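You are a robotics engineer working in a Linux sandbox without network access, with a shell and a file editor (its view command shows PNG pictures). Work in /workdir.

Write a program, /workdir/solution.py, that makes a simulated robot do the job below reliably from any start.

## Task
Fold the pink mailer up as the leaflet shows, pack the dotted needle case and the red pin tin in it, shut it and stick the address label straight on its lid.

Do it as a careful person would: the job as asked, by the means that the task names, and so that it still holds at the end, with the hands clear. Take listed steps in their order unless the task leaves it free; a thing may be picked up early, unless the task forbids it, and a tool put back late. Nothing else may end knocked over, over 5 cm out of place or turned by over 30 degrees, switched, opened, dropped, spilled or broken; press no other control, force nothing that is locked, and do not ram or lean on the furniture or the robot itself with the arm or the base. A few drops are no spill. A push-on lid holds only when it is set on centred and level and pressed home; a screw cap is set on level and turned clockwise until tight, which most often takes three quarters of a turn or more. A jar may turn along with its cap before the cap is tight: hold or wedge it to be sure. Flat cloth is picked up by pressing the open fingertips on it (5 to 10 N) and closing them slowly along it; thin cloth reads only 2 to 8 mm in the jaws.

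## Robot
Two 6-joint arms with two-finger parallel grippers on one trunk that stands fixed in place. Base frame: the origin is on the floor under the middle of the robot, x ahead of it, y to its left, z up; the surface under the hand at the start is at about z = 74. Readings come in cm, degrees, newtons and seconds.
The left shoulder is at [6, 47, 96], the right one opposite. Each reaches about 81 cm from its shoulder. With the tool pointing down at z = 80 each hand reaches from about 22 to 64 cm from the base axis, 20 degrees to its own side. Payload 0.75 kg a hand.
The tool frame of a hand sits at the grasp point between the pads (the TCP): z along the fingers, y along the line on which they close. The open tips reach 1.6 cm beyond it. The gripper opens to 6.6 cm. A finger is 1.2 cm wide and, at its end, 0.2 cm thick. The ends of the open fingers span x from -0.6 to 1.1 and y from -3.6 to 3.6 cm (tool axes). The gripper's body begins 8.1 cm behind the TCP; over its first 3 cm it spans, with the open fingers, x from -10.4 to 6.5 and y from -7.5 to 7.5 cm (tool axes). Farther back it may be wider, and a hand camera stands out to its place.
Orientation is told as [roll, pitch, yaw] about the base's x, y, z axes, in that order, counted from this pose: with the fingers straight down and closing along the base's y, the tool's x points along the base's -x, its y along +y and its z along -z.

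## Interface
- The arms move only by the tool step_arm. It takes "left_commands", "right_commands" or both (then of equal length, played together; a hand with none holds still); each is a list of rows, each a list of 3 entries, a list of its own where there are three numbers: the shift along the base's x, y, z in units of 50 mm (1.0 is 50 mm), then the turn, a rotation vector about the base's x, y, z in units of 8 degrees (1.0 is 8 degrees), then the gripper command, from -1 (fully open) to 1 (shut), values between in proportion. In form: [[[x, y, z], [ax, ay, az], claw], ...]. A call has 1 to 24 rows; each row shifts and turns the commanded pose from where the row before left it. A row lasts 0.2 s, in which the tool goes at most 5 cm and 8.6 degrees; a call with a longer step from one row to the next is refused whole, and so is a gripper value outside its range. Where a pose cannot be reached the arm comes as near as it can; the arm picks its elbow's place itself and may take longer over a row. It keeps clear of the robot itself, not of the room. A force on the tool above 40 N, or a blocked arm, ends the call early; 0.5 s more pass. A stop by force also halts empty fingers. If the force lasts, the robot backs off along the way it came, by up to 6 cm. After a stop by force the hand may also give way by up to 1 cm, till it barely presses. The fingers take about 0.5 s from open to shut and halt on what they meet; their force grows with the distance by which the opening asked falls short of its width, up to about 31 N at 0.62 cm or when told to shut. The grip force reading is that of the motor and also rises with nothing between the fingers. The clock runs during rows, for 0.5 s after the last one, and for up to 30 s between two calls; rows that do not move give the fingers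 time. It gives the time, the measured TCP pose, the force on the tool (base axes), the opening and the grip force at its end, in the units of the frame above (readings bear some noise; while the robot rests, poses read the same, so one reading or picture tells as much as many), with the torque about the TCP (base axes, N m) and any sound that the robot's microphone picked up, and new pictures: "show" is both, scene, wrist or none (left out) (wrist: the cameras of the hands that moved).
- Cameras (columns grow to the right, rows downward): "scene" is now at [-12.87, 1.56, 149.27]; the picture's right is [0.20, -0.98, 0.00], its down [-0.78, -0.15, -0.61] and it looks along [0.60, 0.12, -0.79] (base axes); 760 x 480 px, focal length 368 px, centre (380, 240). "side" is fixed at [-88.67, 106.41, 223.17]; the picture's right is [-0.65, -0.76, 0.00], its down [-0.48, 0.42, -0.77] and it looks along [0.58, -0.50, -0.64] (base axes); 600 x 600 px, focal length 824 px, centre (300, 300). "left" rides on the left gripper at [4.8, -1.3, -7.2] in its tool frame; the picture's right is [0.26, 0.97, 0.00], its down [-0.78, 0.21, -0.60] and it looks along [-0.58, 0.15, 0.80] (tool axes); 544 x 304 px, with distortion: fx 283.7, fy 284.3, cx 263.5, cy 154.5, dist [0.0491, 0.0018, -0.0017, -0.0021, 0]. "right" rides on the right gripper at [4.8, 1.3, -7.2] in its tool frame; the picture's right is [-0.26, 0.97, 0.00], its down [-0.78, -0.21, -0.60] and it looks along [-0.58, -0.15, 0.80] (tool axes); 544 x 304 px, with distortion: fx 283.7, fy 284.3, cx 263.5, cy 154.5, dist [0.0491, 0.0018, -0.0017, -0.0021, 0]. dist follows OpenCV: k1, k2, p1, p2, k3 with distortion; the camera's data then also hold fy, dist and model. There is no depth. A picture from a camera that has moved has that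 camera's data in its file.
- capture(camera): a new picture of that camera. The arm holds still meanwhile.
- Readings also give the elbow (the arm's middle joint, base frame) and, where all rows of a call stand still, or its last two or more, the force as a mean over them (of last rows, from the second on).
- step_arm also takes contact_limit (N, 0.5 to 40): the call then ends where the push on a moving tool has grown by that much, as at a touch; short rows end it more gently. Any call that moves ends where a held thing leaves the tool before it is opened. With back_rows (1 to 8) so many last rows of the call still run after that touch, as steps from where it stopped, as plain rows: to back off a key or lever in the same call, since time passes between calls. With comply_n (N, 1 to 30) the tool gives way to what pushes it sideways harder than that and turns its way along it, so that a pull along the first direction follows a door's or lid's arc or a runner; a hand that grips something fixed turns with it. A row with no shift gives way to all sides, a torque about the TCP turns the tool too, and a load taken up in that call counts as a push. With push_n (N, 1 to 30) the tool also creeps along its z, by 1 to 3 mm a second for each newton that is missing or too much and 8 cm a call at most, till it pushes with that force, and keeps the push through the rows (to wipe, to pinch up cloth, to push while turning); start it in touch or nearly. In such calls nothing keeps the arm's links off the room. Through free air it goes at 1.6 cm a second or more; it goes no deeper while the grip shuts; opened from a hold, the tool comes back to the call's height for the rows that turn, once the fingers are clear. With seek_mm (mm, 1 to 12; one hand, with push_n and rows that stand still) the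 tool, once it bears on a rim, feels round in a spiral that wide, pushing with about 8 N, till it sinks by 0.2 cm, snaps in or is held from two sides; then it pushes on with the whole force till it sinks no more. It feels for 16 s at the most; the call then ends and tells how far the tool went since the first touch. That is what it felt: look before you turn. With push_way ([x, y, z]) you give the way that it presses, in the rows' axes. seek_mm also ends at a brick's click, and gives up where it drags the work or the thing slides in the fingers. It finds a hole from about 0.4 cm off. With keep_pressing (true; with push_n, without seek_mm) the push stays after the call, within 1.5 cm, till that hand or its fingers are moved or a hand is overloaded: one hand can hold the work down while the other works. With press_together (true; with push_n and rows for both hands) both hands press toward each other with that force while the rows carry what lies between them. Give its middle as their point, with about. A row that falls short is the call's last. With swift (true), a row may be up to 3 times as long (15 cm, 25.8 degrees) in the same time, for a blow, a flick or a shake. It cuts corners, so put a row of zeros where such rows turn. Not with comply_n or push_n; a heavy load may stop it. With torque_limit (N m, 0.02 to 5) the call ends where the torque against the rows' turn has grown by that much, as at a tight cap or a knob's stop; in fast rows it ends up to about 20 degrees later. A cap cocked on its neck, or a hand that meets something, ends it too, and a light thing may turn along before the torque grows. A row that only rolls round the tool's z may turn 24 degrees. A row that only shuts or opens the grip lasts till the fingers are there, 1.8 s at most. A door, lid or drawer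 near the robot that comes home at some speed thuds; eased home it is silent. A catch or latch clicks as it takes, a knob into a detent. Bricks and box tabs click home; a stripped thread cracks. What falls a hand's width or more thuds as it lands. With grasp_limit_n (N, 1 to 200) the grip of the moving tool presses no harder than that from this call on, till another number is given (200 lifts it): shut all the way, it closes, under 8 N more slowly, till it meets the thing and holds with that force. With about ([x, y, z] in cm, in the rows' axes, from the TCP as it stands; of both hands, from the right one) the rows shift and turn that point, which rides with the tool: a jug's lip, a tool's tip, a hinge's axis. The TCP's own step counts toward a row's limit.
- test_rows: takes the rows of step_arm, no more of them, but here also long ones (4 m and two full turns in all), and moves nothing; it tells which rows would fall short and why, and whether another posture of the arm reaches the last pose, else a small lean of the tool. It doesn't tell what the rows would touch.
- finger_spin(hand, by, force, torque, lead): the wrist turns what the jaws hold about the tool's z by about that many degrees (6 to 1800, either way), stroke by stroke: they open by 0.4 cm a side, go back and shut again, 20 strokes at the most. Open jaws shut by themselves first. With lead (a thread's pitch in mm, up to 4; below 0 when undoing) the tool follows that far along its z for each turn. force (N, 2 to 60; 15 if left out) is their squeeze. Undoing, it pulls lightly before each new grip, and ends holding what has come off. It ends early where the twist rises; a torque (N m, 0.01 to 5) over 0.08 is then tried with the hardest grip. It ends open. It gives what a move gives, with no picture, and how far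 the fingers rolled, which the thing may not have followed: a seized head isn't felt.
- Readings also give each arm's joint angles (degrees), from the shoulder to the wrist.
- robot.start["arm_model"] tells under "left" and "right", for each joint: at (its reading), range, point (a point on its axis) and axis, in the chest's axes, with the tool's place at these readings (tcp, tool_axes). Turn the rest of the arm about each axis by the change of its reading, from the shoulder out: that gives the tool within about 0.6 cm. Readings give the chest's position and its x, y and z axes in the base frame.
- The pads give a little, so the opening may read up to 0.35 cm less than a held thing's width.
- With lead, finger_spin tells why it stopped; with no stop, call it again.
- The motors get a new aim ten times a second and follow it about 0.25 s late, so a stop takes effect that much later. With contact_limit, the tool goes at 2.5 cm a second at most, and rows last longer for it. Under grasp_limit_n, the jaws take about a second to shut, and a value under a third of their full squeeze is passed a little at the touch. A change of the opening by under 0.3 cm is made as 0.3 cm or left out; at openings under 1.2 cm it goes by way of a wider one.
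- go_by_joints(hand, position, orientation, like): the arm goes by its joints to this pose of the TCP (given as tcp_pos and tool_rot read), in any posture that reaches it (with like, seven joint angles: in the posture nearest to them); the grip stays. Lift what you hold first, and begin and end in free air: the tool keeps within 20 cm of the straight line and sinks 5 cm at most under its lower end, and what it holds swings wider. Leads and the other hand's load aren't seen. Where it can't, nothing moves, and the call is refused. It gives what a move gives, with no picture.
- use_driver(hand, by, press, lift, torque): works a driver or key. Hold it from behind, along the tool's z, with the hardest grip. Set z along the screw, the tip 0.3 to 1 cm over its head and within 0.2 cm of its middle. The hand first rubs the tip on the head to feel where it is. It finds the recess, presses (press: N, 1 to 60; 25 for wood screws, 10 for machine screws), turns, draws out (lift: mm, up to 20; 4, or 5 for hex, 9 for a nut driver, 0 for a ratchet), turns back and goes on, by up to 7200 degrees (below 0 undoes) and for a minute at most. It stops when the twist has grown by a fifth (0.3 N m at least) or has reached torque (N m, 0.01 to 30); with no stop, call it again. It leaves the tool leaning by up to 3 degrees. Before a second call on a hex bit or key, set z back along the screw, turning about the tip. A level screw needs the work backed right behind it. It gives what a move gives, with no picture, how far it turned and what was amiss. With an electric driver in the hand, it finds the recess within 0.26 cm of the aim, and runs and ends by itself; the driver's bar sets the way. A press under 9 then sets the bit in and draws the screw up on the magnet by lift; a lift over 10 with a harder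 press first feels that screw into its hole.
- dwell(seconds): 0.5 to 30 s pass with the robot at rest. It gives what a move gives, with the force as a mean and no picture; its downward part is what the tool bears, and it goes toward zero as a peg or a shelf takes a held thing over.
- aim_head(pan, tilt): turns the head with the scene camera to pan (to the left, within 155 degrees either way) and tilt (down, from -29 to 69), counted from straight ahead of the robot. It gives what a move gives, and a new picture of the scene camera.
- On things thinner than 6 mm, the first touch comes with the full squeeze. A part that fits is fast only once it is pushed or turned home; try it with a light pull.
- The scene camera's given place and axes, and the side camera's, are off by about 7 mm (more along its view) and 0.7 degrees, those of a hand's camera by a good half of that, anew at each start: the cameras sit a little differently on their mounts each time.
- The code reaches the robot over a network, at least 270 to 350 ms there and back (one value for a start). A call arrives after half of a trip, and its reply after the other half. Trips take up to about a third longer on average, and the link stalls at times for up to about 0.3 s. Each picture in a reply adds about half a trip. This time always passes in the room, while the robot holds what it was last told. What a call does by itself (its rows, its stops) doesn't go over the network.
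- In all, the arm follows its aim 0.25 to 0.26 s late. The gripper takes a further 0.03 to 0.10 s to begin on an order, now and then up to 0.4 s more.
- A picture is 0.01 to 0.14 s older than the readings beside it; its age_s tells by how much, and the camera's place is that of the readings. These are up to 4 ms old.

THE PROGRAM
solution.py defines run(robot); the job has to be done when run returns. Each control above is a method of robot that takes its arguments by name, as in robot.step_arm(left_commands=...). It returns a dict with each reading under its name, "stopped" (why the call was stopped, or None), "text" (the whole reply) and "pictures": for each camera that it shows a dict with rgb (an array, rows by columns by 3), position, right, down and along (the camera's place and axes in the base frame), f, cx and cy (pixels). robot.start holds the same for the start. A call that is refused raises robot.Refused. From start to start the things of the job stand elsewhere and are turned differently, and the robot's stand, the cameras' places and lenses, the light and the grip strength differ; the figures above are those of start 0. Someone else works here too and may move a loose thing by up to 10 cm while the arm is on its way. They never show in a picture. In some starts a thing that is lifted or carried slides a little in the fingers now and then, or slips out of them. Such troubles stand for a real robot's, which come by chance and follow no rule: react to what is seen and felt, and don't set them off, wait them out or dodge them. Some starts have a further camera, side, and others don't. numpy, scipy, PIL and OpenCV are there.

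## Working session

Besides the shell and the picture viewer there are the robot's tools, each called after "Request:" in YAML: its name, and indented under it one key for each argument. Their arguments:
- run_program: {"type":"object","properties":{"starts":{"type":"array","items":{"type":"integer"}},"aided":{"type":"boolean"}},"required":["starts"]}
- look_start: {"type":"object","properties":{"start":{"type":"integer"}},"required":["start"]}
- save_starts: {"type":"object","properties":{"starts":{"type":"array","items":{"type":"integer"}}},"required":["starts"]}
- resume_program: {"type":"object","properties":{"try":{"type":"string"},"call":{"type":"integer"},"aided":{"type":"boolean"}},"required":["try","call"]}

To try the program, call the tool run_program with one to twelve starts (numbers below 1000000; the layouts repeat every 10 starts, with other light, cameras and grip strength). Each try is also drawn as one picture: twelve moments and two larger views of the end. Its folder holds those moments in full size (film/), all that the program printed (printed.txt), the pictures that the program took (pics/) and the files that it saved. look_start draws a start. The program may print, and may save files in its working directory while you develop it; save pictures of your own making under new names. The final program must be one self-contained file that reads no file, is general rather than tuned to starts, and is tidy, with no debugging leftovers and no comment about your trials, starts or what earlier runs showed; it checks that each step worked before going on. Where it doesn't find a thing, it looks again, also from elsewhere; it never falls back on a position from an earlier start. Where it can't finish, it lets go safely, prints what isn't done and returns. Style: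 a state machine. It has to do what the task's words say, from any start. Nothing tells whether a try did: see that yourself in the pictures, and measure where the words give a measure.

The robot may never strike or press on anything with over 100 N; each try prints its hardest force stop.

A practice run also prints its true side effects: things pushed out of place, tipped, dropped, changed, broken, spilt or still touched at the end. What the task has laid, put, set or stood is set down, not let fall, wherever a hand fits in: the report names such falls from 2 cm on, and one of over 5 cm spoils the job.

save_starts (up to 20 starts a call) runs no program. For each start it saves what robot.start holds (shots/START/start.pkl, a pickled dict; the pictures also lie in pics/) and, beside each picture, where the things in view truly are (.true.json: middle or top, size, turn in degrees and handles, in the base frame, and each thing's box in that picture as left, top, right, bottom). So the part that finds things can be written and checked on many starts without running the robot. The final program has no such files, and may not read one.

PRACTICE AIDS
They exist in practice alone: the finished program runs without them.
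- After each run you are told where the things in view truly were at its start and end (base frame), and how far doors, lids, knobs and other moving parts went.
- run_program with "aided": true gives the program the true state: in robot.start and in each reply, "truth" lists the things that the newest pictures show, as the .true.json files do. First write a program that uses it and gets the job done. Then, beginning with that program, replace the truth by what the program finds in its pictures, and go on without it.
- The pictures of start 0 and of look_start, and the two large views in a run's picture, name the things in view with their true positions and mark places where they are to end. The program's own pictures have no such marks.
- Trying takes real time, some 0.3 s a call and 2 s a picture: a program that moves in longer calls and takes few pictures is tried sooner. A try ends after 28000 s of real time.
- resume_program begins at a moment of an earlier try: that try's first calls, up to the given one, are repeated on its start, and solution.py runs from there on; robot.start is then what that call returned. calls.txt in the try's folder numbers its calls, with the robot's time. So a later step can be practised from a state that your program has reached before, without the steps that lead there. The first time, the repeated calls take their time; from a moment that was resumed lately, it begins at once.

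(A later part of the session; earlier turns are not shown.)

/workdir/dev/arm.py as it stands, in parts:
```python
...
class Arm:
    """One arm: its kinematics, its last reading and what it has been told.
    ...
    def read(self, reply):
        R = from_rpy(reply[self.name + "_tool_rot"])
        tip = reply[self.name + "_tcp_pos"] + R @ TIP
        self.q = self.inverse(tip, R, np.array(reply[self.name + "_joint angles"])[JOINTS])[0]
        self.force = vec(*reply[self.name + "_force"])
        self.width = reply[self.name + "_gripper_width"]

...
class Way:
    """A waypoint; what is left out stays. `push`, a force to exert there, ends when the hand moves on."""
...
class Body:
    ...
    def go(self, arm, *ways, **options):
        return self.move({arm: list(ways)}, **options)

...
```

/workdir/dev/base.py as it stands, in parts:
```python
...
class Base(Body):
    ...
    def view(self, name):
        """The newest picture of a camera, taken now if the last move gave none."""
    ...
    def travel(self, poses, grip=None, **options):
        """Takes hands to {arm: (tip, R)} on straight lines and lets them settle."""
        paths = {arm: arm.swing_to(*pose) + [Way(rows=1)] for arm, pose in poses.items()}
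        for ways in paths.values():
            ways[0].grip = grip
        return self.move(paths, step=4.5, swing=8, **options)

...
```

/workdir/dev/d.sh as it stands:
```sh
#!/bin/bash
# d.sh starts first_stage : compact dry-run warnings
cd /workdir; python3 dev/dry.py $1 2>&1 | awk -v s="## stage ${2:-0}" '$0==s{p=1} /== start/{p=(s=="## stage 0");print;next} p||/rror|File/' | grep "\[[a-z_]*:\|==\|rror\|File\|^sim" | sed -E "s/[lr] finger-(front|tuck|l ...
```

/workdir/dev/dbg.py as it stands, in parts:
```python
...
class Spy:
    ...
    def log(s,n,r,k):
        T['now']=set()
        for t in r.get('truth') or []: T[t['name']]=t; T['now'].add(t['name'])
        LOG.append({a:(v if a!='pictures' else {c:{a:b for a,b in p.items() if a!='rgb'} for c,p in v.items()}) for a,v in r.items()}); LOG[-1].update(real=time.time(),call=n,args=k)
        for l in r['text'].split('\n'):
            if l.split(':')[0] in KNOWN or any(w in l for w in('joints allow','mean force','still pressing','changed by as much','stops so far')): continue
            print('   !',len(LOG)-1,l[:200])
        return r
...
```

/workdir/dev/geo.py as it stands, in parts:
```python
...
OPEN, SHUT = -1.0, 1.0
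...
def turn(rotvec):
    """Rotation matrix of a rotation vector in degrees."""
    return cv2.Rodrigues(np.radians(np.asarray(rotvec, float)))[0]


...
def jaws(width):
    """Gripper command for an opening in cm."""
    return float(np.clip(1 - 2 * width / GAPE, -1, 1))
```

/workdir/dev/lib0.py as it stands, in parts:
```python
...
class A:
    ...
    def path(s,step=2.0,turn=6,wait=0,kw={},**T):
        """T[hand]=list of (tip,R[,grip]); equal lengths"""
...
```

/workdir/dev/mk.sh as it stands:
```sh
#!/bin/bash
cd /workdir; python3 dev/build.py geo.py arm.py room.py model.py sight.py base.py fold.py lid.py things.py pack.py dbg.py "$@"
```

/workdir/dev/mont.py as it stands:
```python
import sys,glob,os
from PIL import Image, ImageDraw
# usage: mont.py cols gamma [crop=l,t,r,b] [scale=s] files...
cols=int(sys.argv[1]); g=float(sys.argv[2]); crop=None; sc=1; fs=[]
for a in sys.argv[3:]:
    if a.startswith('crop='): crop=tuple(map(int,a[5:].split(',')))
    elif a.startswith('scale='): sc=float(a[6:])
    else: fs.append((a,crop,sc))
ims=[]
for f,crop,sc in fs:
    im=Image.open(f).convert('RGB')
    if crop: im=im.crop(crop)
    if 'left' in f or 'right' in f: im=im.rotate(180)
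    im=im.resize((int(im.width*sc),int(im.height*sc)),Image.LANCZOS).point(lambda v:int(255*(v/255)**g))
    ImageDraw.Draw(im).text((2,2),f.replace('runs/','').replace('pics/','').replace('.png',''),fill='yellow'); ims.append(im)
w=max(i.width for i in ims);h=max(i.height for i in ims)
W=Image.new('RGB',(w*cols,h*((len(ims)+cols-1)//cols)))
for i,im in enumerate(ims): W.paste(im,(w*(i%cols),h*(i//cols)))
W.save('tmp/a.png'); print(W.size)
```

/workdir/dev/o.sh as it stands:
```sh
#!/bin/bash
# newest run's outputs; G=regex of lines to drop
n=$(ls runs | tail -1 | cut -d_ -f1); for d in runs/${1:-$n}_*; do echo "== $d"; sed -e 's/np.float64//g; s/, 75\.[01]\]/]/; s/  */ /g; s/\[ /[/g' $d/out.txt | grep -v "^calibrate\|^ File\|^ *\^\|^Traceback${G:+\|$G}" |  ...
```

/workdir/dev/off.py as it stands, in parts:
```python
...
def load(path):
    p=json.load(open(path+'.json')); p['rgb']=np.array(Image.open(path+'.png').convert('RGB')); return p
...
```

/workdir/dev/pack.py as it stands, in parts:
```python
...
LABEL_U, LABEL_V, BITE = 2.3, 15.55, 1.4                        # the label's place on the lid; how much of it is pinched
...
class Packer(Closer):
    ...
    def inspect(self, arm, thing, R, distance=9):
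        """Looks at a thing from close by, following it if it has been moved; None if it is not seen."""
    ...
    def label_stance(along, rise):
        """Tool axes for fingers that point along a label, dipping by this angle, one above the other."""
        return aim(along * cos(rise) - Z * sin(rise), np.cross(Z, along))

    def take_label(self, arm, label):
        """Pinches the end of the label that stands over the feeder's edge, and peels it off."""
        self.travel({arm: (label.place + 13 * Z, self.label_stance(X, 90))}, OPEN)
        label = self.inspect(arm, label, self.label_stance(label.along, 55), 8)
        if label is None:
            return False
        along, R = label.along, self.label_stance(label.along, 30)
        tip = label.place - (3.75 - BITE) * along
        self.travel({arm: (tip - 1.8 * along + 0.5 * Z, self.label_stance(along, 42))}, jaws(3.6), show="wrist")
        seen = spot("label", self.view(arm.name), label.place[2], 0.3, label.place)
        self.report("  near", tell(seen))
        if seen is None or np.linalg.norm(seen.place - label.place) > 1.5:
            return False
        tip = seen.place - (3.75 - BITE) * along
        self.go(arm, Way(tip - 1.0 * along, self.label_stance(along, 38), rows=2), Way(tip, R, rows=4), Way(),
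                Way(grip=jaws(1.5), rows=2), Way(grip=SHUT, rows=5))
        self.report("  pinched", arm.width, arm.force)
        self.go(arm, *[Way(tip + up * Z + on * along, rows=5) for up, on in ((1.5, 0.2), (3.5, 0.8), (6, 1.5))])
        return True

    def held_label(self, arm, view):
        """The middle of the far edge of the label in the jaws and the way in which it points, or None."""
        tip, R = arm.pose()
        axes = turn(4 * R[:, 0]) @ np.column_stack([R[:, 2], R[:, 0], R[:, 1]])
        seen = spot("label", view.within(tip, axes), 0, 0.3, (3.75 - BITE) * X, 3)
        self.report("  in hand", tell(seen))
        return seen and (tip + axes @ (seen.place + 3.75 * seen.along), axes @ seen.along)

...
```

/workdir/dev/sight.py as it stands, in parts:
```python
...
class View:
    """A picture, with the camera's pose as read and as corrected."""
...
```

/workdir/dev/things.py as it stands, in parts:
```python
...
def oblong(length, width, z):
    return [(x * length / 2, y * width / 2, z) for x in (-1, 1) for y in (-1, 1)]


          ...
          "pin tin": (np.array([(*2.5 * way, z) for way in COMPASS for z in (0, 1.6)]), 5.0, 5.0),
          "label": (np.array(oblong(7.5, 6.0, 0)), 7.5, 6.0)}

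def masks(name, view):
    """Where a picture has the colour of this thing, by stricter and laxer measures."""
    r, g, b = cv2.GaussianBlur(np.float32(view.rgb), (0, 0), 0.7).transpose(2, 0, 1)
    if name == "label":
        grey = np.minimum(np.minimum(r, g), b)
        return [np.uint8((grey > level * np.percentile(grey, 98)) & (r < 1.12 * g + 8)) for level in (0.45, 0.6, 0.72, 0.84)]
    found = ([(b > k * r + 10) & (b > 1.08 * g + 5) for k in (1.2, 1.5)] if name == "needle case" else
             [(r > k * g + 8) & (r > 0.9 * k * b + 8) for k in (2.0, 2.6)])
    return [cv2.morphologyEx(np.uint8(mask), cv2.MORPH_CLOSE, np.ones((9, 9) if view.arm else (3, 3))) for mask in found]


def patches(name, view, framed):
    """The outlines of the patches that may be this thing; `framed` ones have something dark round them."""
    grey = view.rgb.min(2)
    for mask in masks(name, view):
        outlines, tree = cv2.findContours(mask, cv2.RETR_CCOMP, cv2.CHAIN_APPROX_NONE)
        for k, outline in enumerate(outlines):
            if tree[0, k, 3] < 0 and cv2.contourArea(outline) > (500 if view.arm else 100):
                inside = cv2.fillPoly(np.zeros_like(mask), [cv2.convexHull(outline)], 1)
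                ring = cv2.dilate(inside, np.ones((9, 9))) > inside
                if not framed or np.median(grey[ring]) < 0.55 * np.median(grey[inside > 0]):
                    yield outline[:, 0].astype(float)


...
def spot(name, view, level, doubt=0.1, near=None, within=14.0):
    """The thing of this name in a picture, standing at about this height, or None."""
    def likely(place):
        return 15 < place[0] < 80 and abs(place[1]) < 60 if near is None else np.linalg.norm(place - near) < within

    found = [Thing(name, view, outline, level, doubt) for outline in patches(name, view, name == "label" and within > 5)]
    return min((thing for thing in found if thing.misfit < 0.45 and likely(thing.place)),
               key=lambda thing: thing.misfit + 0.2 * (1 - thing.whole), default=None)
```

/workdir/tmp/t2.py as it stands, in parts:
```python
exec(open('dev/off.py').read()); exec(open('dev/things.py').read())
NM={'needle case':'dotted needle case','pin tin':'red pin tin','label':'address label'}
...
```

```bash
cd /workdir/dev; python3 - <<'E'
s=open('pack.py').read()
s=s.replace("np.cross(Z, along))\n","np.cross(along, Z))\n")
s=s.replace("np.column_stack([R[:, 2], R[:, 0], R[:, 1]])","np.column_stack([R[:, 2], -R[:, 0], -R[:, 1]])").replace("turn(4 * R[:, 0])","turn(-4 * R[:, 0])")
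s=s.replace('''        self.travel({arm: (label.place + 13 * Z, self.label_stance(X, 90))}, OPEN)
        label = self.inspect(arm, label, self.label_stance(label.along, 55), 8)
''','''        label = self.inspect(arm, label, self.label_stance(label.along, 78), 8)
''')
s=s.replace('''        self.travel({arm: (tip - 1.8 * along + 0.5 * Z, self.label_stance(along, 42))}, jaws(3.6), show="wrist")
''','''        self.go(arm, Way(tip + 6 * Z, self.label_stance(along, 42)), Way(rows=2), swing=3)
        self.go(arm, Way(tip - 1.8 * along + 3.5 * Z, grip=jaws(3.6)), Way(tip - 1.8 * along + 0.5 * Z, rows=3), Way(), show="wrist")
''')
open('pack.py','w').write(s)
E
cd ..; dev/mk.sh e24.py; dev/d.sh 6,2,8,5 8; dev/mk.sh e24.py runs/045_start6/ck10_171.pkl; ls runs/049_start6/*.pkl
```

```text
== start 6
    [take_label:1632] r plate 0.5 rail@0
sim time 827 calls 313
== start 2
    [take_label:1632] r plate 0.1 rail@1
    [insist:329] r plate 0.3 rail@3
sim time 850 calls 321
== start 8
    [stow:1595] l d405-('wing', -1) 0.4 @1
    [insist:329] r plate 0.3 rail@3
sim time 844 calls 320
== start 5
    [drag:1106] l finger-('outer', -1) 0.2 @1
    [insist:329] r plate 0.3 rail@3
sim time 878 calls 334
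runs/049_start6/ck11_180.pkl
runs/049_start6/ck12_197.pkl
runs/049_start6/log.pkl
```

Request:
resume_program:
  try: "045_start6"
  call: 171
  aided: true

```text
start 6: the program ran to its end; ended at 644 s after 32 calls; force stops 0; side effects: order label feed is still touched; picture: runs/051_start6/film.png
truly, at the start (base frame, cm): pink mailer middle [29.6, -3.6, 75.0], turned -91.0 degrees; dotted needle case middle [46.8, 23.9, 75.7], turned -99.0 degrees; pink mailer inside top [30.0, -3.6, 75.2], turned -91.0 degrees; red pin tin middle [29.1, 20.5, 75.7], turned -108.0 degrees; address label middle [36.5, -32.8, 82.4], turned -91.0 degrees; pink mailer right outer wall middle [29.4, -14.7, 75.0], turned to 0.0 degrees (shut 90.0, open 0.0); pink mailer right back ear middle [37.1, -14.0, 75.0], turned to 0.0 degrees (shut 90.0, open 0.0); pink mailer right wall top middle [29.3, -17.8, 75.0], turned to -0.0 degrees (shut 90.0, open 0.0); pink mailer right inner wall middle [29.2, -20.8, 75.0], turned to -0.0 degrees (shut 90.0, open 0.0); pink mailer back wall middle [37.5, -3.8, 75.0], turned to -0.0 degrees (shut 90.0, open 0.0); black project board middle [36.6, -3.7, 74.4], turned -91.0 degrees; pink mailer right front ear middle [21.6, -13.6, 75.0], turned to -0.0 degrees (shut 90.0, open 0.0); pink mailer right lid wing middle [45.1, -13.1, 75.0], turned to 0.0 degrees (shut 90.0, open 0.0); pink mailer left inner wall middle [30.0, 13.6, 75.0], turned to -0.0 degrees (shut 90.0, open 0.0); pink mailer left wall top middle [30.0, 10.6, 75.0], turned to -0.0 degrees (shut 90.0, open 0.0); pink mailer left outer wall middle [29.9, 7.5, 75.0], turned to 0.0 degrees (shut 90.0, open 0.0)
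truly, at the end (base frame, cm): pink mailer middle [35.3, -2.2, 75.0], turned -87.0 degrees; dotted needle case middle [46.8, 23.9, 75.7], turned -99.0 degrees; red pin tin middle [28.8, 21.7, 75.7], turned -96.0 degrees; address label middle [36.5, -32.8, 82.4], turned -91.0 degrees; label feeder middle [41.1, -32.9, 78.6], turned -91.0 degrees; pink mailer right wall top middle [35.7, -10.2, 80.6], turned to 80.5 degrees (shut 90.0, open 0.0); pink mailer right outer wall middle [35.7, -10.5, 77.8], turned to 89.6 degrees (shut 90.0, open 0.0); pink mailer right inner wall middle [35.7, -9.8, 78.0], turned to 98.6 degrees (shut 90.0, open 0.0); pink mailer right lid wing middle [35.7, -9.3, 78.3], turned to 90.3 degrees (shut 90.0, open 0.0); pink mailer lid middle [35.3, -2.2, 80.3], turned to 91.3 degrees (shut 90.0, open 0.0); black project board middle [36.7, -3.8, 74.4], turned -91.0 degrees; pink mailer tuck flap middle [30.4, -2.4, 77.7], turned to 88.3 degrees (shut 90.0, open 0.0); pink mailer front wall middle [30.1, -2.4, 77.8], turned to 89.1 degrees (shut 90.0, open 0.0); pink mailer back wall middle [40.4, -1.9, 77.8], turned to 91.4 degrees (shut 90.0, open 0.0); pink mailer left lid wing middle [35.0, 5.0, 78.3], turned to 91.3 degrees (shut 90.0, open 0.0); pink mailer left wall top middle [34.9, 5.9, 80.6], turned to 80.4 degrees (shut 90.0, open 0.0)
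truly, parts that move: pink mailer right outer wall turns from 90 (shut) to 0 (open) degrees: 0 at the start, 0 to 89.6 on the way, 89.6 at the end; pink mailer right back ear turns from 90 (shut) to 0 (open) degrees: 0 at the start, 0 to 89.4 on the way, 89.4 at the end; pink mailer right wall top turns from 90 (shut) to 0 (open) degrees: -0 at the start, -0 to 80.5 on the way, 80.5 at the end; pink mailer right inner wall turns from 90 (shut) to 0 (open) degrees: -0 at the start, -0 to 98.9 on the way, 98.6 at the end; pink mailer back wall turns from 90 (shut) to 0 (open) degrees: -0 at the start, -0 to 91.4 on the way, 91.4 at the end; pink mailer right front ear turns from 90 (shut) to 0 (open) degrees: -0 at the start, -0 to 89.4 on the way, 89.4 at the end; pink mailer right lid wing turns from 90 (shut) to 0 (open) degrees: 0 at the start, 0 to 162.7 on the way, 90.3 at the end; pink mailer left inner wall turns from 90 (shut) to 0 (open) degrees: -0 at the start, -0 to 99 on the way, 98.8 at the end
```

```bash
cd /workdir; dev/o.sh | tail -16 | sed -E 's/ (L|R)(BE|FE|IW|OW|WT)=[0-9]+//g'; tail -5 runs/051_start6/calls.txt | cut -c1-200; ls runs/051_start6/ runs/051_start6/pics | grep -v json | tr '\n' ' '
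```

```text
 steer [0.2 0.7 0.24] [7.11 4.22 -5.15] [-0.9 2.5 3.1] 3.0 | M[35.4, -2.1]-87/0 FW=90 LLW=91 L=68 RLW=90 TF=121
 steer [0.28 0.51 0.04] [4.55 3.11 -5.17] [0.5 2.6 2.3] 3.05 | M[35.4, -2.1]-87/0 FW=90 LLW=91 L=69 RLW=90 TF=119
 lid [0.31 0.38 0.1 ] [0.3 -1.3 2.3] 4.28 | M[35.3, -2.1]-87/0 FW=89 LLW=91 L=73 RLW=90 TF=101
 lid [0.37 0.19 0.1 ] [1.8 0.7 4. ] 4.25 | M[35.3, -2.1]-87/0 FW=89 LLW=91 L=89 RLW=90 TF=91
 press [0. 0. -9.35] [1.5 3.1 9.7] | M[35.3, -2.2]-87/0 FW=89 LLW=91 L=91 TF=88
 down [3.01 -4.23 5.53] [1.8 1.4 11.1] | M[35.3, -2.2]-87/0 FW=89 LLW=91 L=91 TF=88
 left | M[35.3, -2.2]-87/0 FW=89 LLW=91 L=91 RLW=90 TF=88
look 0.98 | M[35.3, -2.2]-87/0 FW=89 LLW=91 L=91 RLW=90 TF=88
 n 26 t 624 [35.69 -2.33 75.12] -87.1 {'front': 89, 'back': 91, 'lid': 86, 'tuck': 92, 'Ro': 89, 'Rr': 79, 'Ri': 100, 'Rfe': 90, 'Rbe': 90, 'Rw': 90, 'Lo': 89, 'Lr': 79, 'Li': 100, 'Lfe': 90, 'Lbe': 9
## stage 12
 find label (array([36.9 , -32.67, 82.48]), (-1.9), (0.05), (1.0)) | [36.5, -32.8, 82.4] uvz[30.62 -0.4 7.5 ] yaw-4/0 M[35.3, -2.2]-87
 inspect label (array([36.6 , -33.37, 83.23]), (-87.7), (0.31), (1.0)) | [36.5, -32.8, 82.4] uvz[30.62 -0.4 7.5 ] yaw-4/0 M[35.3, -2.2]-87
 near (array([35.13, -31.68, 84.51]), (-87.3), (0.02), (0.47)) | [36.5, -32.8, 82.4] uvz[30.62 -0.4 7.5 ] yaw-4/0 M[35.3, -2.2]-87
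EXC Failed('take') [('main', 1818), ('label', 1815), ('need', 1763)]
real 186
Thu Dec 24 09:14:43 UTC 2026
199 629.0 s aim_head
200 633.0 s step_arm
201 638.9 s step_arm
202 641.5 s step_arm
203 643.6 s step_arm
runs/051_start6/: calls.txt ck11_180.pkl ck12_197.pkl film film.png log.pkl out.txt pics printed.txt solution.py  runs/051_start6/pics: 220_left.png 220_right.png 230_left.png 230_right.png 248_left.png 248_right.png 250_scene.png 251_right.png 254_right.png 
```

```bash
cd /workdir; P=runs/051_start6/pics; python3 dev/mont.py 2 0.8 $P/251_right.png $P/254_right.png $P/248_left.png $P/248_right.png; python3 - <<'E'
import pickle
L=pickle.load(open('/workdir/runs/051_start6/log.pkl','rb'))
for r in L[-5:]: print(r['call'],r['right_tcp_pos'],r['right_tool_rot'],r['right_force'],r['right_joint angles'],r['stopped'])
E
```

```text
(1088, 608)
aim_head [26.83, -37.89, 99.29] [-1.3, 1.0, 0.7] [1.7, 0.3, 0.2] [24.4, -22.5, 0.0, 125.5, -0.8, 78.4, 23.8] None
step_arm [33.47, -36.03, 91.61] [-10.1, 0.7, 89.0] [0.8, -0.1, 0.4] [25.2, -9.9, 0.0, 130.5, -6.6, 50.8, -60.1] None
step_arm [35.83, -31.3, 90.82] [-42.0, 7.2, 21.7] [-2.0, -1.1, 0.3] [47.3, 17.5, 0.0, 107.6, -34.6, 83.2, 35.9] None
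step_arm [36.59, -29.97, 90.5] [-50.0, 2.2, 2.8] [-1.2, -2.3, -0.1] [46.8, 27.8, 0.0, 95.4, -32.4, 96.3, 51.2] None
step_arm [36.45, -28.39, 85.13] [-50.2, 1.5, 2.4] [0.9, -0.1, 6.0] [48.4, 35.4, 0.0, 94.1, -31.4, 91.6, 56.3] None
```

View /workdir/tmp/a.png

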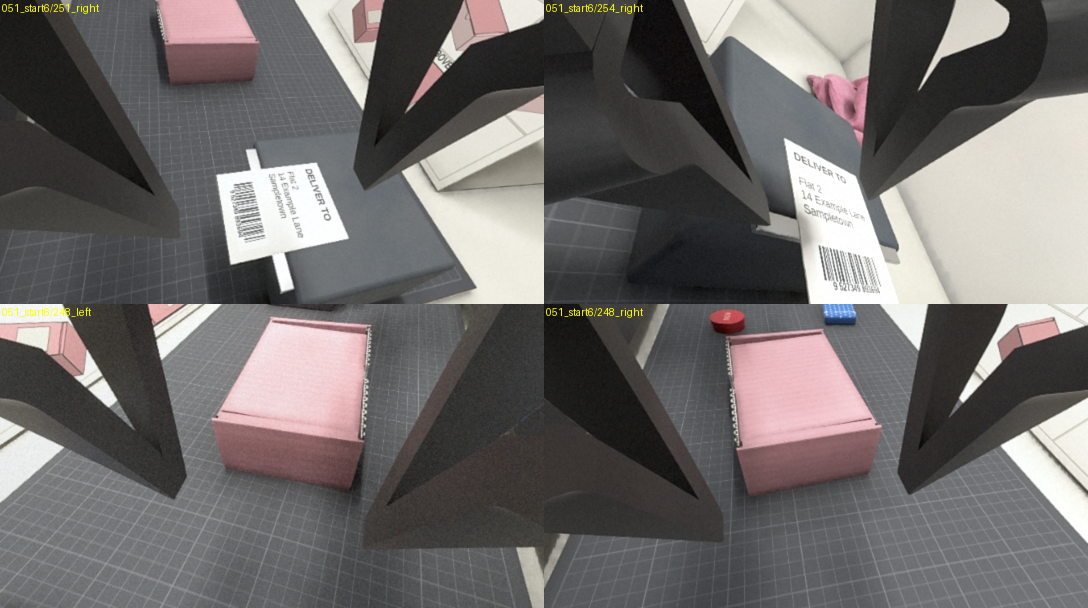

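```bash
cd /workdir/dev; python3 - <<'E'
s=open('things.py').read()
s=s.replace('''"label": (np.array(oblong(7.5, 6.0, 0)), 7.5, 6.0)}''','''"label": (np.array(oblong(7.5, 4.9, 0) + oblong(7.2, 5.7, 0) + oblong(6.4, 6.0, 0)), 7.5, 6.0)}''')
s=s.replace('''def patches(''','''def trimmed(outline, mask):
    """An outline without its thin offshoots."""
    size = int(0.085 * np.sqrt(cv2.contourArea(outline))) * 2 + 1
    core = cv2.morphologyEx(cv2.fillPoly(np.zeros_like(mask), [outline], 1), cv2.MORPH_OPEN,
                            cv2.getStructuringElement(cv2.MORPH_ELLIPSE, (size, size)))
    return np.concatenate(cv2.findContours(core, cv2.RETR_EXTERNAL, cv2.CHAIN_APPROX_NONE)[0] or [outline])


def patches(''')
s=s.replace('''                inside = cv2.fillPoly(np.zeros_like(mask), [cv2.convexHull(outline)], 1)
''','''                if name == "label":
                    outline = trimmed(outline, mask)
                inside = cv2.fillPoly(np.zeros_like(mask), [cv2.convexHull(outline)], 1)
''')
s=s.replace("if thing.misfit < 0.45 and","if thing.misfit < (0.2 if view.arm else 0.45) and")
open('things.py','w').write(s)
E
cd ..; cat > tmp/t5.py <<'E'
import sys; sys.path.insert(0,'/workdir/dev')
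exec(open('/workdir/dev/off.py').read()); exec(open('/workdir/dev/things.py').read())
arm=Arm('right',pickle.load(open('/workdir/shots/6/start.pkl','rb')))
for f in ['051_start6/pics/251_right','051_start6/pics/254_right']+[f[14:-4] for f in sorted(glob.glob('/workdir/runs/050_start?/pics/01[5-9]_right.png'))]:
    v=View('right',load('/workdir/runs/'+f),arm); t0=time.time(); t=spot('label',v,82.4,.5); print(f,t and (t.place,round(t.yaw,1),round(t.misfit,3),round(t.whole,2)),round(time.time()-t0,1))
E
python3 tmp/t5.py | sed 's/np.float64//g'; cat tmp/t2.py | head -20
```

```text
051_start6/pics/251_right (array([ 36.18, -33.03,  81.57]), (-0.8), (0.026), (1.0)) 0.3
051_start6/pics/254_right (array([ 34.55, -31.87,  84.1 ]), (88.6), (0.074), (0.44)) 0.3
050_start2/pics/018_right (array([ 35.69, -27.86,  81.25]), (-3.2), (0.023), (1.0)) 0.2
050_start2/pics/019_right (array([ 36.71, -28.88,  81.94]), (-1.2), (0.063), (0.67)) 0.2
050_start4/pics/018_right (array([ 36.56, -32.1 ,  82.2 ]), (-2.0), (0.034), (0.75)) 0.2
050_start4/pics/019_right (array([ 31.85, -32.41,  83.75]), (71.3), (0.106), (0.36)) 0.3
050_start5/pics/019_right (array([ 47.08, -37.65,  82.13]), (0.3), (0.036), (0.67)) 0.3
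exec(open('dev/off.py').read()); exec(open('dev/things.py').read())
NM={'needle case':'dotted needle case','pin tin':'red pin tin','label':'address label'}
for s in sorted(int(d.split('/')[1]) for d in glob.glob('shots/*')):
    T={**truth(s%10+10),**truth(s%10)}
    p=load(f'shots/{s}/pics/000_scene'); v=View('scene',p); v.correct(np.zeros(80)); out=[]
    for n in NM:
        lv=74.9+FEEDER*(n=='label'); t=spot(n,v,lv); others=sorted(round(Thing(n,v,o,lv,.1).misfit,2) for o in patches(n,v))[:3]
        out.append(f"{n[-4:]} "+('None' if t is None else f"{t.place[:2]-T[NM[n]]['centre'][:2]} {(t.yaw-T[NM[n]]['yaw']+90*(n=='label')+90)%180-90:.0f}")+f" {[float(o) for o in others if o<9]}")
    print(s,*out,sep=' | ')
```

```bash
cd /workdir/dev; python3 - <<'E'
s=open('pack.py').read()
s=s.replace('''        if seen is None or np.linalg.norm(seen.place - label.place) > 1.5:
            return False
        tip = seen.place - (3.75 - BITE) * along
''','''        if seen and seen.whole > 0.55 and seen.along @ along > 0.99 and np.linalg.norm(seen.place - label.place) < 1.2:
            tip = seen.place - (3.75 - BITE) * along
''')
s=s.replace('''        label = self.inspect(arm, label, self.label_stance(label.along, 78), 8)
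        if label is None:
''','''        label = self.inspect(arm, label, self.label_stance(label.along, 78), 8)
        if label is None or abs(label.yaw) > 45:
''')
open('pack.py','w').write(s)
E
cd ..; dev/mk.sh e24.py runs/045_start6/ck10_171.pkl
```

```text
(no output)
```

Request:
resume_program:
  try: "045_start6"
  call: 171
  aided: true

```text
start 6: the program ran to its end; ended at 722 s after 56 calls; force stops 0; side effects: none; picture: runs/052_start6/film.png
truly, at the start (base frame, cm): pink mailer middle [29.6, -3.6, 75.0], turned -91.0 degrees; dotted needle case middle [46.8, 23.9, 75.7], turned -99.0 degrees; pink mailer inside top [30.0, -3.6, 75.2], turned -91.0 degrees; red pin tin middle [29.1, 20.5, 75.7], turned -108.0 degrees; address label middle [36.5, -32.8, 82.4], turned -91.0 degrees; pink mailer right outer wall middle [29.4, -14.7, 75.0], turned to 0.0 degrees (shut 90.0, open 0.0); pink mailer right back ear middle [37.1, -14.0, 75.0], turned to 0.0 degrees (shut 90.0, open 0.0); pink mailer right wall top middle [29.3, -17.8, 75.0], turned to -0.0 degrees (shut 90.0, open 0.0); pink mailer right inner wall middle [29.2, -20.8, 75.0], turned to -0.0 degrees (shut 90.0, open 0.0); pink mailer back wall middle [37.5, -3.8, 75.0], turned to -0.0 degrees (shut 90.0, open 0.0); black project board middle [36.6, -3.7, 74.4], turned -91.0 degrees; pink mailer right front ear middle [21.6, -13.6, 75.0], turned to -0.0 degrees (shut 90.0, open 0.0); pink mailer right lid wing middle [45.1, -13.1, 75.0], turned to 0.0 degrees (shut 90.0, open 0.0); pink mailer left inner wall middle [30.0, 13.6, 75.0], turned to -0.0 degrees (shut 90.0, open 0.0); pink mailer left wall top middle [30.0, 10.6, 75.0], turned to -0.0 degrees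 (shut 90.0, open 0.0); pink mailer left outer wall middle [29.9, 7.5, 75.0], turned to 0.0 degrees (shut 90.0, open 0.0)
truly, at the end (base frame, cm): pink mailer middle [37.0, -6.3, 75.0], turned -83.0 degrees; dotted needle case middle [46.8, 23.9, 75.7], turned -99.0 degrees; red pin tin middle [28.8, 21.7, 75.7], turned -96.0 degrees; address label middle [38.5, -8.4, 83.5], turned -82.0 degrees; pink mailer right lid wing middle [37.7, -13.5, 81.9], turned to 88.9 degrees (shut 90.0, open 0.0); pink mailer right wall top middle [38.0, -14.2, 80.6], turned to 80.4 degrees (shut 90.0, open 0.0); pink mailer right outer wall middle [38.0, -14.6, 77.8], turned to 89.6 degrees (shut 90.0, open 0.0); pink mailer right inner wall middle [37.9, -13.9, 78.0], turned to 98.8 degrees (shut 90.0, open 0.0); pink mailer right front ear middle [35.1, -14.6, 77.6], turned to 89.5 degrees (shut 90.0, open 0.0); pink mailer lid middle [38.0, -6.1, 83.5], turned to 52.8 degrees (shut 90.0, open 0.0); pink mailer tuck flap middle [31.6, -7.0, 86.1], turned to 43.3 degrees (shut 90.0, open 0.0); pink mailer left wall top middle [36.0, 1.7, 80.6], turned to 80.4 degrees (shut 90.0, open 0.0); pink mailer left lid wing middle [35.9, 0.9, 81.9], turned to 89.4 degrees (shut 90.0, open 0.0); pink mailer front wall middle [31.9, -6.9, 77.8], turned to 90.9 degrees (shut 90.0, open 0.0); pink mailer back wall middle [42.0, -5.6, 77.8], turned to 91.2 degrees (shut 90.0, open 0.0); label feeder middle [41.1, -32.9, 78.6], turned -91.0 degrees
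truly, parts that move: pink mailer right outer wall turns from 90 (shut) to 0 (open) degrees: 0 at the start, 0 to 89.6 on the way, 89.6 at the end; pink mailer right back ear turns from 90 (shut) to 0 (open) degrees: 0 at the start, 0 to 89.4 on the way, 89.4 at the end; pink mailer right wall top turns from 90 (shut) to 0 (open) degrees: -0 at the start, -0 to 80.4 on the way, 80.4 at the end; pink mailer right inner wall turns from 90 (shut) to 0 (open) degrees: -0 at the start, -0 to 98.9 on the way, 98.8 at the end; pink mailer back wall turns from 90 (shut) to 0 (open) degrees: -0 at the start, -0 to 91.4 on the way, 91.2 at the end; pink mailer right front ear turns from 90 (shut) to 0 (open) degrees: -0 at the start, -0 to 89.5 on the way, 89.5 at the end; pink mailer right lid wing turns from 90 (shut) to 0 (open) degrees: 0 at the start, 0 to 162.3 on the way, 88.9 at the end; pink mailer left inner wall turns from 90 (shut) to 0 (open) degrees: -0 at the start, -0 to 99 on the way, 98.8 at the end
```

```bash
cd /workdir; dev/o.sh | sed -n '/stage 12/,$p' | sed -E 's/ (L|R)(BE|FE|IW|OW|WT)=[0-9]+//g'; ls runs/052_start6/pics | grep -v json | tr '\n' ' '
```

```text
## stage 12
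 find label (array([36.98, -32.64, 82.48]), (-2.3), (0.06), (1.0)) | [36.5, -32.8, 82.4] uvz[30.76 -5.33 7.5 ] yaw-9/0 M[37.5, -1.6]-82
 inspect label (array([37.03, -32.84, 82.35]), (-1.0), (0.02), (1.0)) | [36.5, -32.8, 82.4] uvz[30.76 -5.33 7.5 ] yaw-9/0 M[37.5, -1.6]-82
 near (array([37.5 , -32.78, 82.21]), (-0.6), (0.06), (1.0)) | [36.5, -32.8, 82.4] uvz[30.76 -5.33 7.5 ] yaw-9/0 M[37.5, -1.6]-82
 pinched 0.0 [-7.8 -4.3 12.2] | [36.8, -32.8, 83.0] uvz[30.8 -5.04 8.1 ] yaw-10/0 M[37.5, -1.6]-82
 in hand (array([1.69, -0.43, -0.01]), (-1.1), (0.02), (0.92)) | [38.6, -4.3, 86.8] uvz[2.83 0.71 11.9 ] yaw-1/35 M[37.5, -1.6]-82
 chord [3.08 3.82 9.72] [-0.4 -4.5 3.07] [0. 0. 1.53] | [38.6, -4.3, 86.8] uvz[2.83 0.71 11.9 ] yaw-1/35 M[37.5, -1.6]-82
 edge down [-1.1 0.4 1.7] | [39.6, -3.5, 85.1] uvz[2.17 1.82 10.2 ] yaw1/35 M[37.5, -1.6]-82
 laid [1.97 -0.64 8.73] [0. -0.1 2.6] | [38.7, -3.7, 82.9] uvz[2.25 0.9 8. ] yaw1/30 M[37.5, -1.6]-82
 press [0. 0. -12.75] [-0.2 -2. 5.2] | [38.5, -3.7, 82.8] uvz[2.22 0.7 7.9 ] yaw1/45 M[37.5, -1.6]-82
 let go | [38.1, -3.8, 81.7] uvz[2.26 0.29 6.8 ] yaw1/15 M[37.5, -1.6]-82
 stroked [4.81 1.47 6.19] [-1.9 5. 4.1] | [38.3, -4.8, 81.0] uvz[2.24 0.23 6.1 ] yaw2/3 M[37.8, -2.6]-83
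 stroked [4.68 1.91 6.12] [-2.9 7.7 6.5] | [39.0, -8.6, 80.9] uvz[2.24 0.27 6. ] yaw1/2 M[38.5, -6.4]-84
 stroked [4.75 1.87 6.13] [-2.8 6.7 6.5] | [37.8, -8.8, 80.9] uvz[2.24 0.23 6. ] yaw1/2 M[37.3, -6.6]-83
 label None None | [38.5, -8.4, 83.5] uvz[2.27 1.23 8.6 ] yaw1/36 M[37.0, -6.3]-83
look 0.86 | M[37.0, -6.3]-83/0 BW=91 FW=91 LLW=89 L=53 RLW=89 TF=43
 n 56 t 722 [37.39 -6.39 75.11] -82.6 {'front': 94, 'back': 92, 'lid': 54, 'tuck': 41, 'Ro': 89, 'Rr': 79, 'Ri': 100, 'Rfe': 86, 'Rbe': 90, 'Rw': 90, 'Lo': 89, 'Lr': 79, 'Li': 100, 'Lfe': 90, 'Lbe': 9
real 393
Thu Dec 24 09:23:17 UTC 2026
220_left.png 220_right.png 230_left.png 230_right.png 247_left.png 247_right.png 249_scene.png 250_left.png 250_right.png 252_scene.png 253_right.png 255_right.png 259_left.png 259_right.png 260_right.png 261_right.png 262_left.png 269_right.png 269_scene.png 277_left.png 279_left.png 279_right.png 
```

```bash
cd /workdir; for r in 051 052; do dev/o.sh $r | sed -n '/stage 10/,/stage 12/p' | sed -E 's/ (L|R)(BE|FE|IW|OW|WT)=[0-9]+//g; s/.(Ro|Rr|Ri|Rfe|Rbe|Lo|Lr|Li|Lfe|Lbe).: [0-9]+,? ?//g'; done
```

```text
## stage 10
 wings [0.23 -0.22 -0.2 ] [-0.29 -0.16 -0.04] 3.3 3.3 | M[35.0, -2.1]-87/0 LLW=111 L=-10 RLW=113 TF=51
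 wings [0.13 -0.09 -0.28] [0.01 0.02 -0.1 ] 2.27 2.12 | M[34.8, -2.2]-88/1 LLW=143 L=-11 RLW=145 TF=51
 wings [0.12 -0.01 -0.3 ] [0.05 0.04 -0.15] 1.15 1.27 | M[34.6, -2.1, 75.2]-87/2 BW=90 LLW=165 L=-11 RLW=163 TF=51
look 0.98 | M[35.1, -2.1]-88/0 LLW=92 RLW=90
 n 9 t 584 [35.49 -2.23 75.13] -88.1 {'front': 89, 'back': 91, 'lid': -11, 'tuck': 58, 'Rw': 97, 
## stage 11
 press [0. 0. -13.] [-0.6 3.6 18.9] | M[35.1, -2.1]-88/0 BW=90 FW=90 LLW=91 L=-11 RLW=90 TF=51
 steer [0.29 -0.09 0.01] [1.32 0.04 -1.33] [-1.4 -0.2 3. ] 4.47 | M[35.2, -2.1]-88/0 FW=90 LLW=91 L=52 RLW=90 TF=78
 steer [-0. 0.05 0.03] [3.14 3.2 -3.48] [-3.3 -3.1 2.8] 4.47 | M[35.2, -2.1]-88/0 FW=90 LLW=91 L=52 RLW=90 TF=82
 steer [-0.1 -0.38 -0.04] [4.19 3.24 -4.53] [-2.3 2. 2.5] 3.27 | M[35.3, -2.1]-88/0 FW=90 LLW=91 L=60 RLW=90 TF=107
 steer [-0.1 -0.01 0.17] [5.73 4.17 -5.28] [-4.9 -3.2 2.3] 3.27 | M[35.3, -2.1]-87/0 FW=90 LLW=91 L=59 RLW=90 TF=112
 steer [-0.02 0.11 0.1 ] [5.91 4.18 -5.11] [-2.5 1.4 4.1] 3.27 | M[35.3, -2.1]-87/0 FW=90 LLW=91 L=62 RLW=90 TF=114
 steer [0.2 0.7 0.24] [7.11 4.22 -5.15] [-0.9 2.5 3.1] 3.0 | M[35.4, -2.1]-87/0 FW=90 LLW=91 L=68 RLW=90 TF=121
 steer [0.28 0.51 0.04] [4.55 3.11 -5.17] [0.5 2.6 2.3] 3.05 | M[35.4, -2.1]-87/0 FW=90 LLW=91 L=69 RLW=90 TF=119
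 lid [0.31 0.38 0.1 ] [0.3 -1.3 2.3] 4.28 | M[35.3, -2.1]-87/0 FW=89 LLW=91 L=73 RLW=90 TF=101
 lid [0.37 0.19 0.1 ] [1.8 0.7 4. ] 4.25 | M[35.3, -2.1]-87/0 FW=89 LLW=91 L=89 RLW=90 TF=91
 press [0. 0. -9.35] [1.5 3.1 9.7] | M[35.3, -2.2]-87/0 FW=89 LLW=91 L=91 TF=88
 down [3.01 -4.23 5.53] [1.8 1.4 11.1] | M[35.3, -2.2]-87/0 FW=89 LLW=91 L=91 TF=88
 left | M[35.3, -2.2]-87/0 FW=89 LLW=91 L=91 RLW=90 TF=88
look 0.98 | M[35.3, -2.2]-87/0 FW=89 LLW=91 L=91 RLW=90 TF=88
 n 26 t 624 [35.69 -2.33 75.12] -87.1 {'front': 89, 'back': 91, 'lid': 86, 'tuck': 92, 'Rw': 90, 
## stage 12
## stage 10
 wings [0.11 -0.23 -0.25] [-0.29 -0.18 -0.07] 3.3 3.3 | M[35.0, -2.1]-87/0 LLW=110 L=-10 RLW=112 TF=51
 wings [0.12 -0.09 -0.26] [-0.02 -0.12 -0.04] 2.27 2.27 | M[34.8, -2.1]-88/0 LLW=143 L=-11 RLW=142 TF=51
 wings [0.08 -0.08 -0.31] [-0.03 -0.09 -0.16] 1.3 1.3 | M[34.4, -2.2, 75.3]-88/3 BW=90 LLW=163 L=-11 RLW=162 TF=51
look 0.98 | M[35.1, -1.9]-88/0 LLW=90 RLW=89
 n 9 t 584 [35.44 -2.07 75.13] -88.1 {'front': 89, 'back': 91, 'lid': -11, 'tuck': 58, 'Rw': 96, 
## stage 11
 press [0. 0. -12.9] [-1.9 4.9 17.6] | M[35.1, -1.9]-88/0 BW=90 FW=90 LLW=90 L=-11 RLW=89 TF=51
 steer [0.24 -0.08 0.03] [1.32 0.04 -1.33] [-1.9 -0.3 2.4] 4.5 | M[35.1, -1.9]-88/0 FW=90 LLW=90 L=52 RLW=89 TF=76
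 ! 13 stopped in row 6 (right hand): the held thing left the tool; the commanded pose is now the measured one
 steer [0.13 0.1 -0.05] [2.37 0.08 -2.38] [0.5 2.3 1.9] 3.42 | M[36.3, -1.9]-85/0 FW=90 LLW=90 L=60 RLW=89 TF=89
 steer [0.43 0.43 -0.27] [2.56 0.08 -2.21] [-1.2 1.1 2.9] 3.4 | M[37.1, -1.9]-82/0 FW=90 LLW=90 L=68 RLW=89 TF=76
 steer [0.21 0.46 -0.06] [0.75 -0.39 0.14] [-0.5 -0.1 -0.1] 3.35 | M[37.3, -1.7]-82/0 FW=90 LLW=90 L=68 RLW=89 TF=73
 steer [0.26 0.44 0.08] [-0.25 -1.72 1.88] [-0.4 0.8 2.6] 3.08 | M[37.4, -1.7]-82/0 FW=90 LLW=90 L=74 RLW=89 TF=62
 steer [0.35 0.03 -0.25] [-1.32 -1.46 1.6 ] [-0.4 -1.1 1.7] 3.08 | M[37.4, -1.7, 75.2]-82/2 FW=90 LLW=90 L=76 RLW=89 TF=56
 lid [0.15 0.27 -0.28] [-0.9 -2.1 0.5] 4.17 | M[37.5, -1.5]-82/1 FW=90 LLW=90 L=80 RLW=89 TF=56
 lid [0.2 0.49 0.47] [1.5 -1.7 12.3] 4.15 | M[37.5, -1.5]-83/0 FW=90 LLW=90 L=86 TF=35
 press [0. 0. -2.] [1.5 -1.7 12.3] | M[37.5, -1.5]-83/0 FW=90 LLW=90 L=86 TF=35
 down [2.69 -3.82 6.21] [0. -0.4 10.8] | M[37.5, -1.5]-83/0 FW=91 LLW=90 L=87 TF=35
 left | M[37.5, -1.6]-82/0 FW=91 LLW=90 L=52 RLW=89 TF=43
look 0.67 | M[37.5, -1.6]-82/0 LLW=90 L=52 RLW=89 TF=43
 n 25 t 622 [35.44 -2.07 75.13] -88.1 {'front': 89, 'back': 91, 'lid': 88, 'tuck': 92, 'Rw': 90, 
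head 0.9313725490196079 [37.63 -1.75 75.13 -82.32]
look 0.79 | M[37.5, -1.6]-82/0 LLW=90 RLW=89 TF=43
 n 28 t 635 [37.86 -1.72 75.12] -82.1 {'front': 94, 'back': 91, 'lid': 54, 'tuck': 93, 'Rw': 90, 
## stage 12
```

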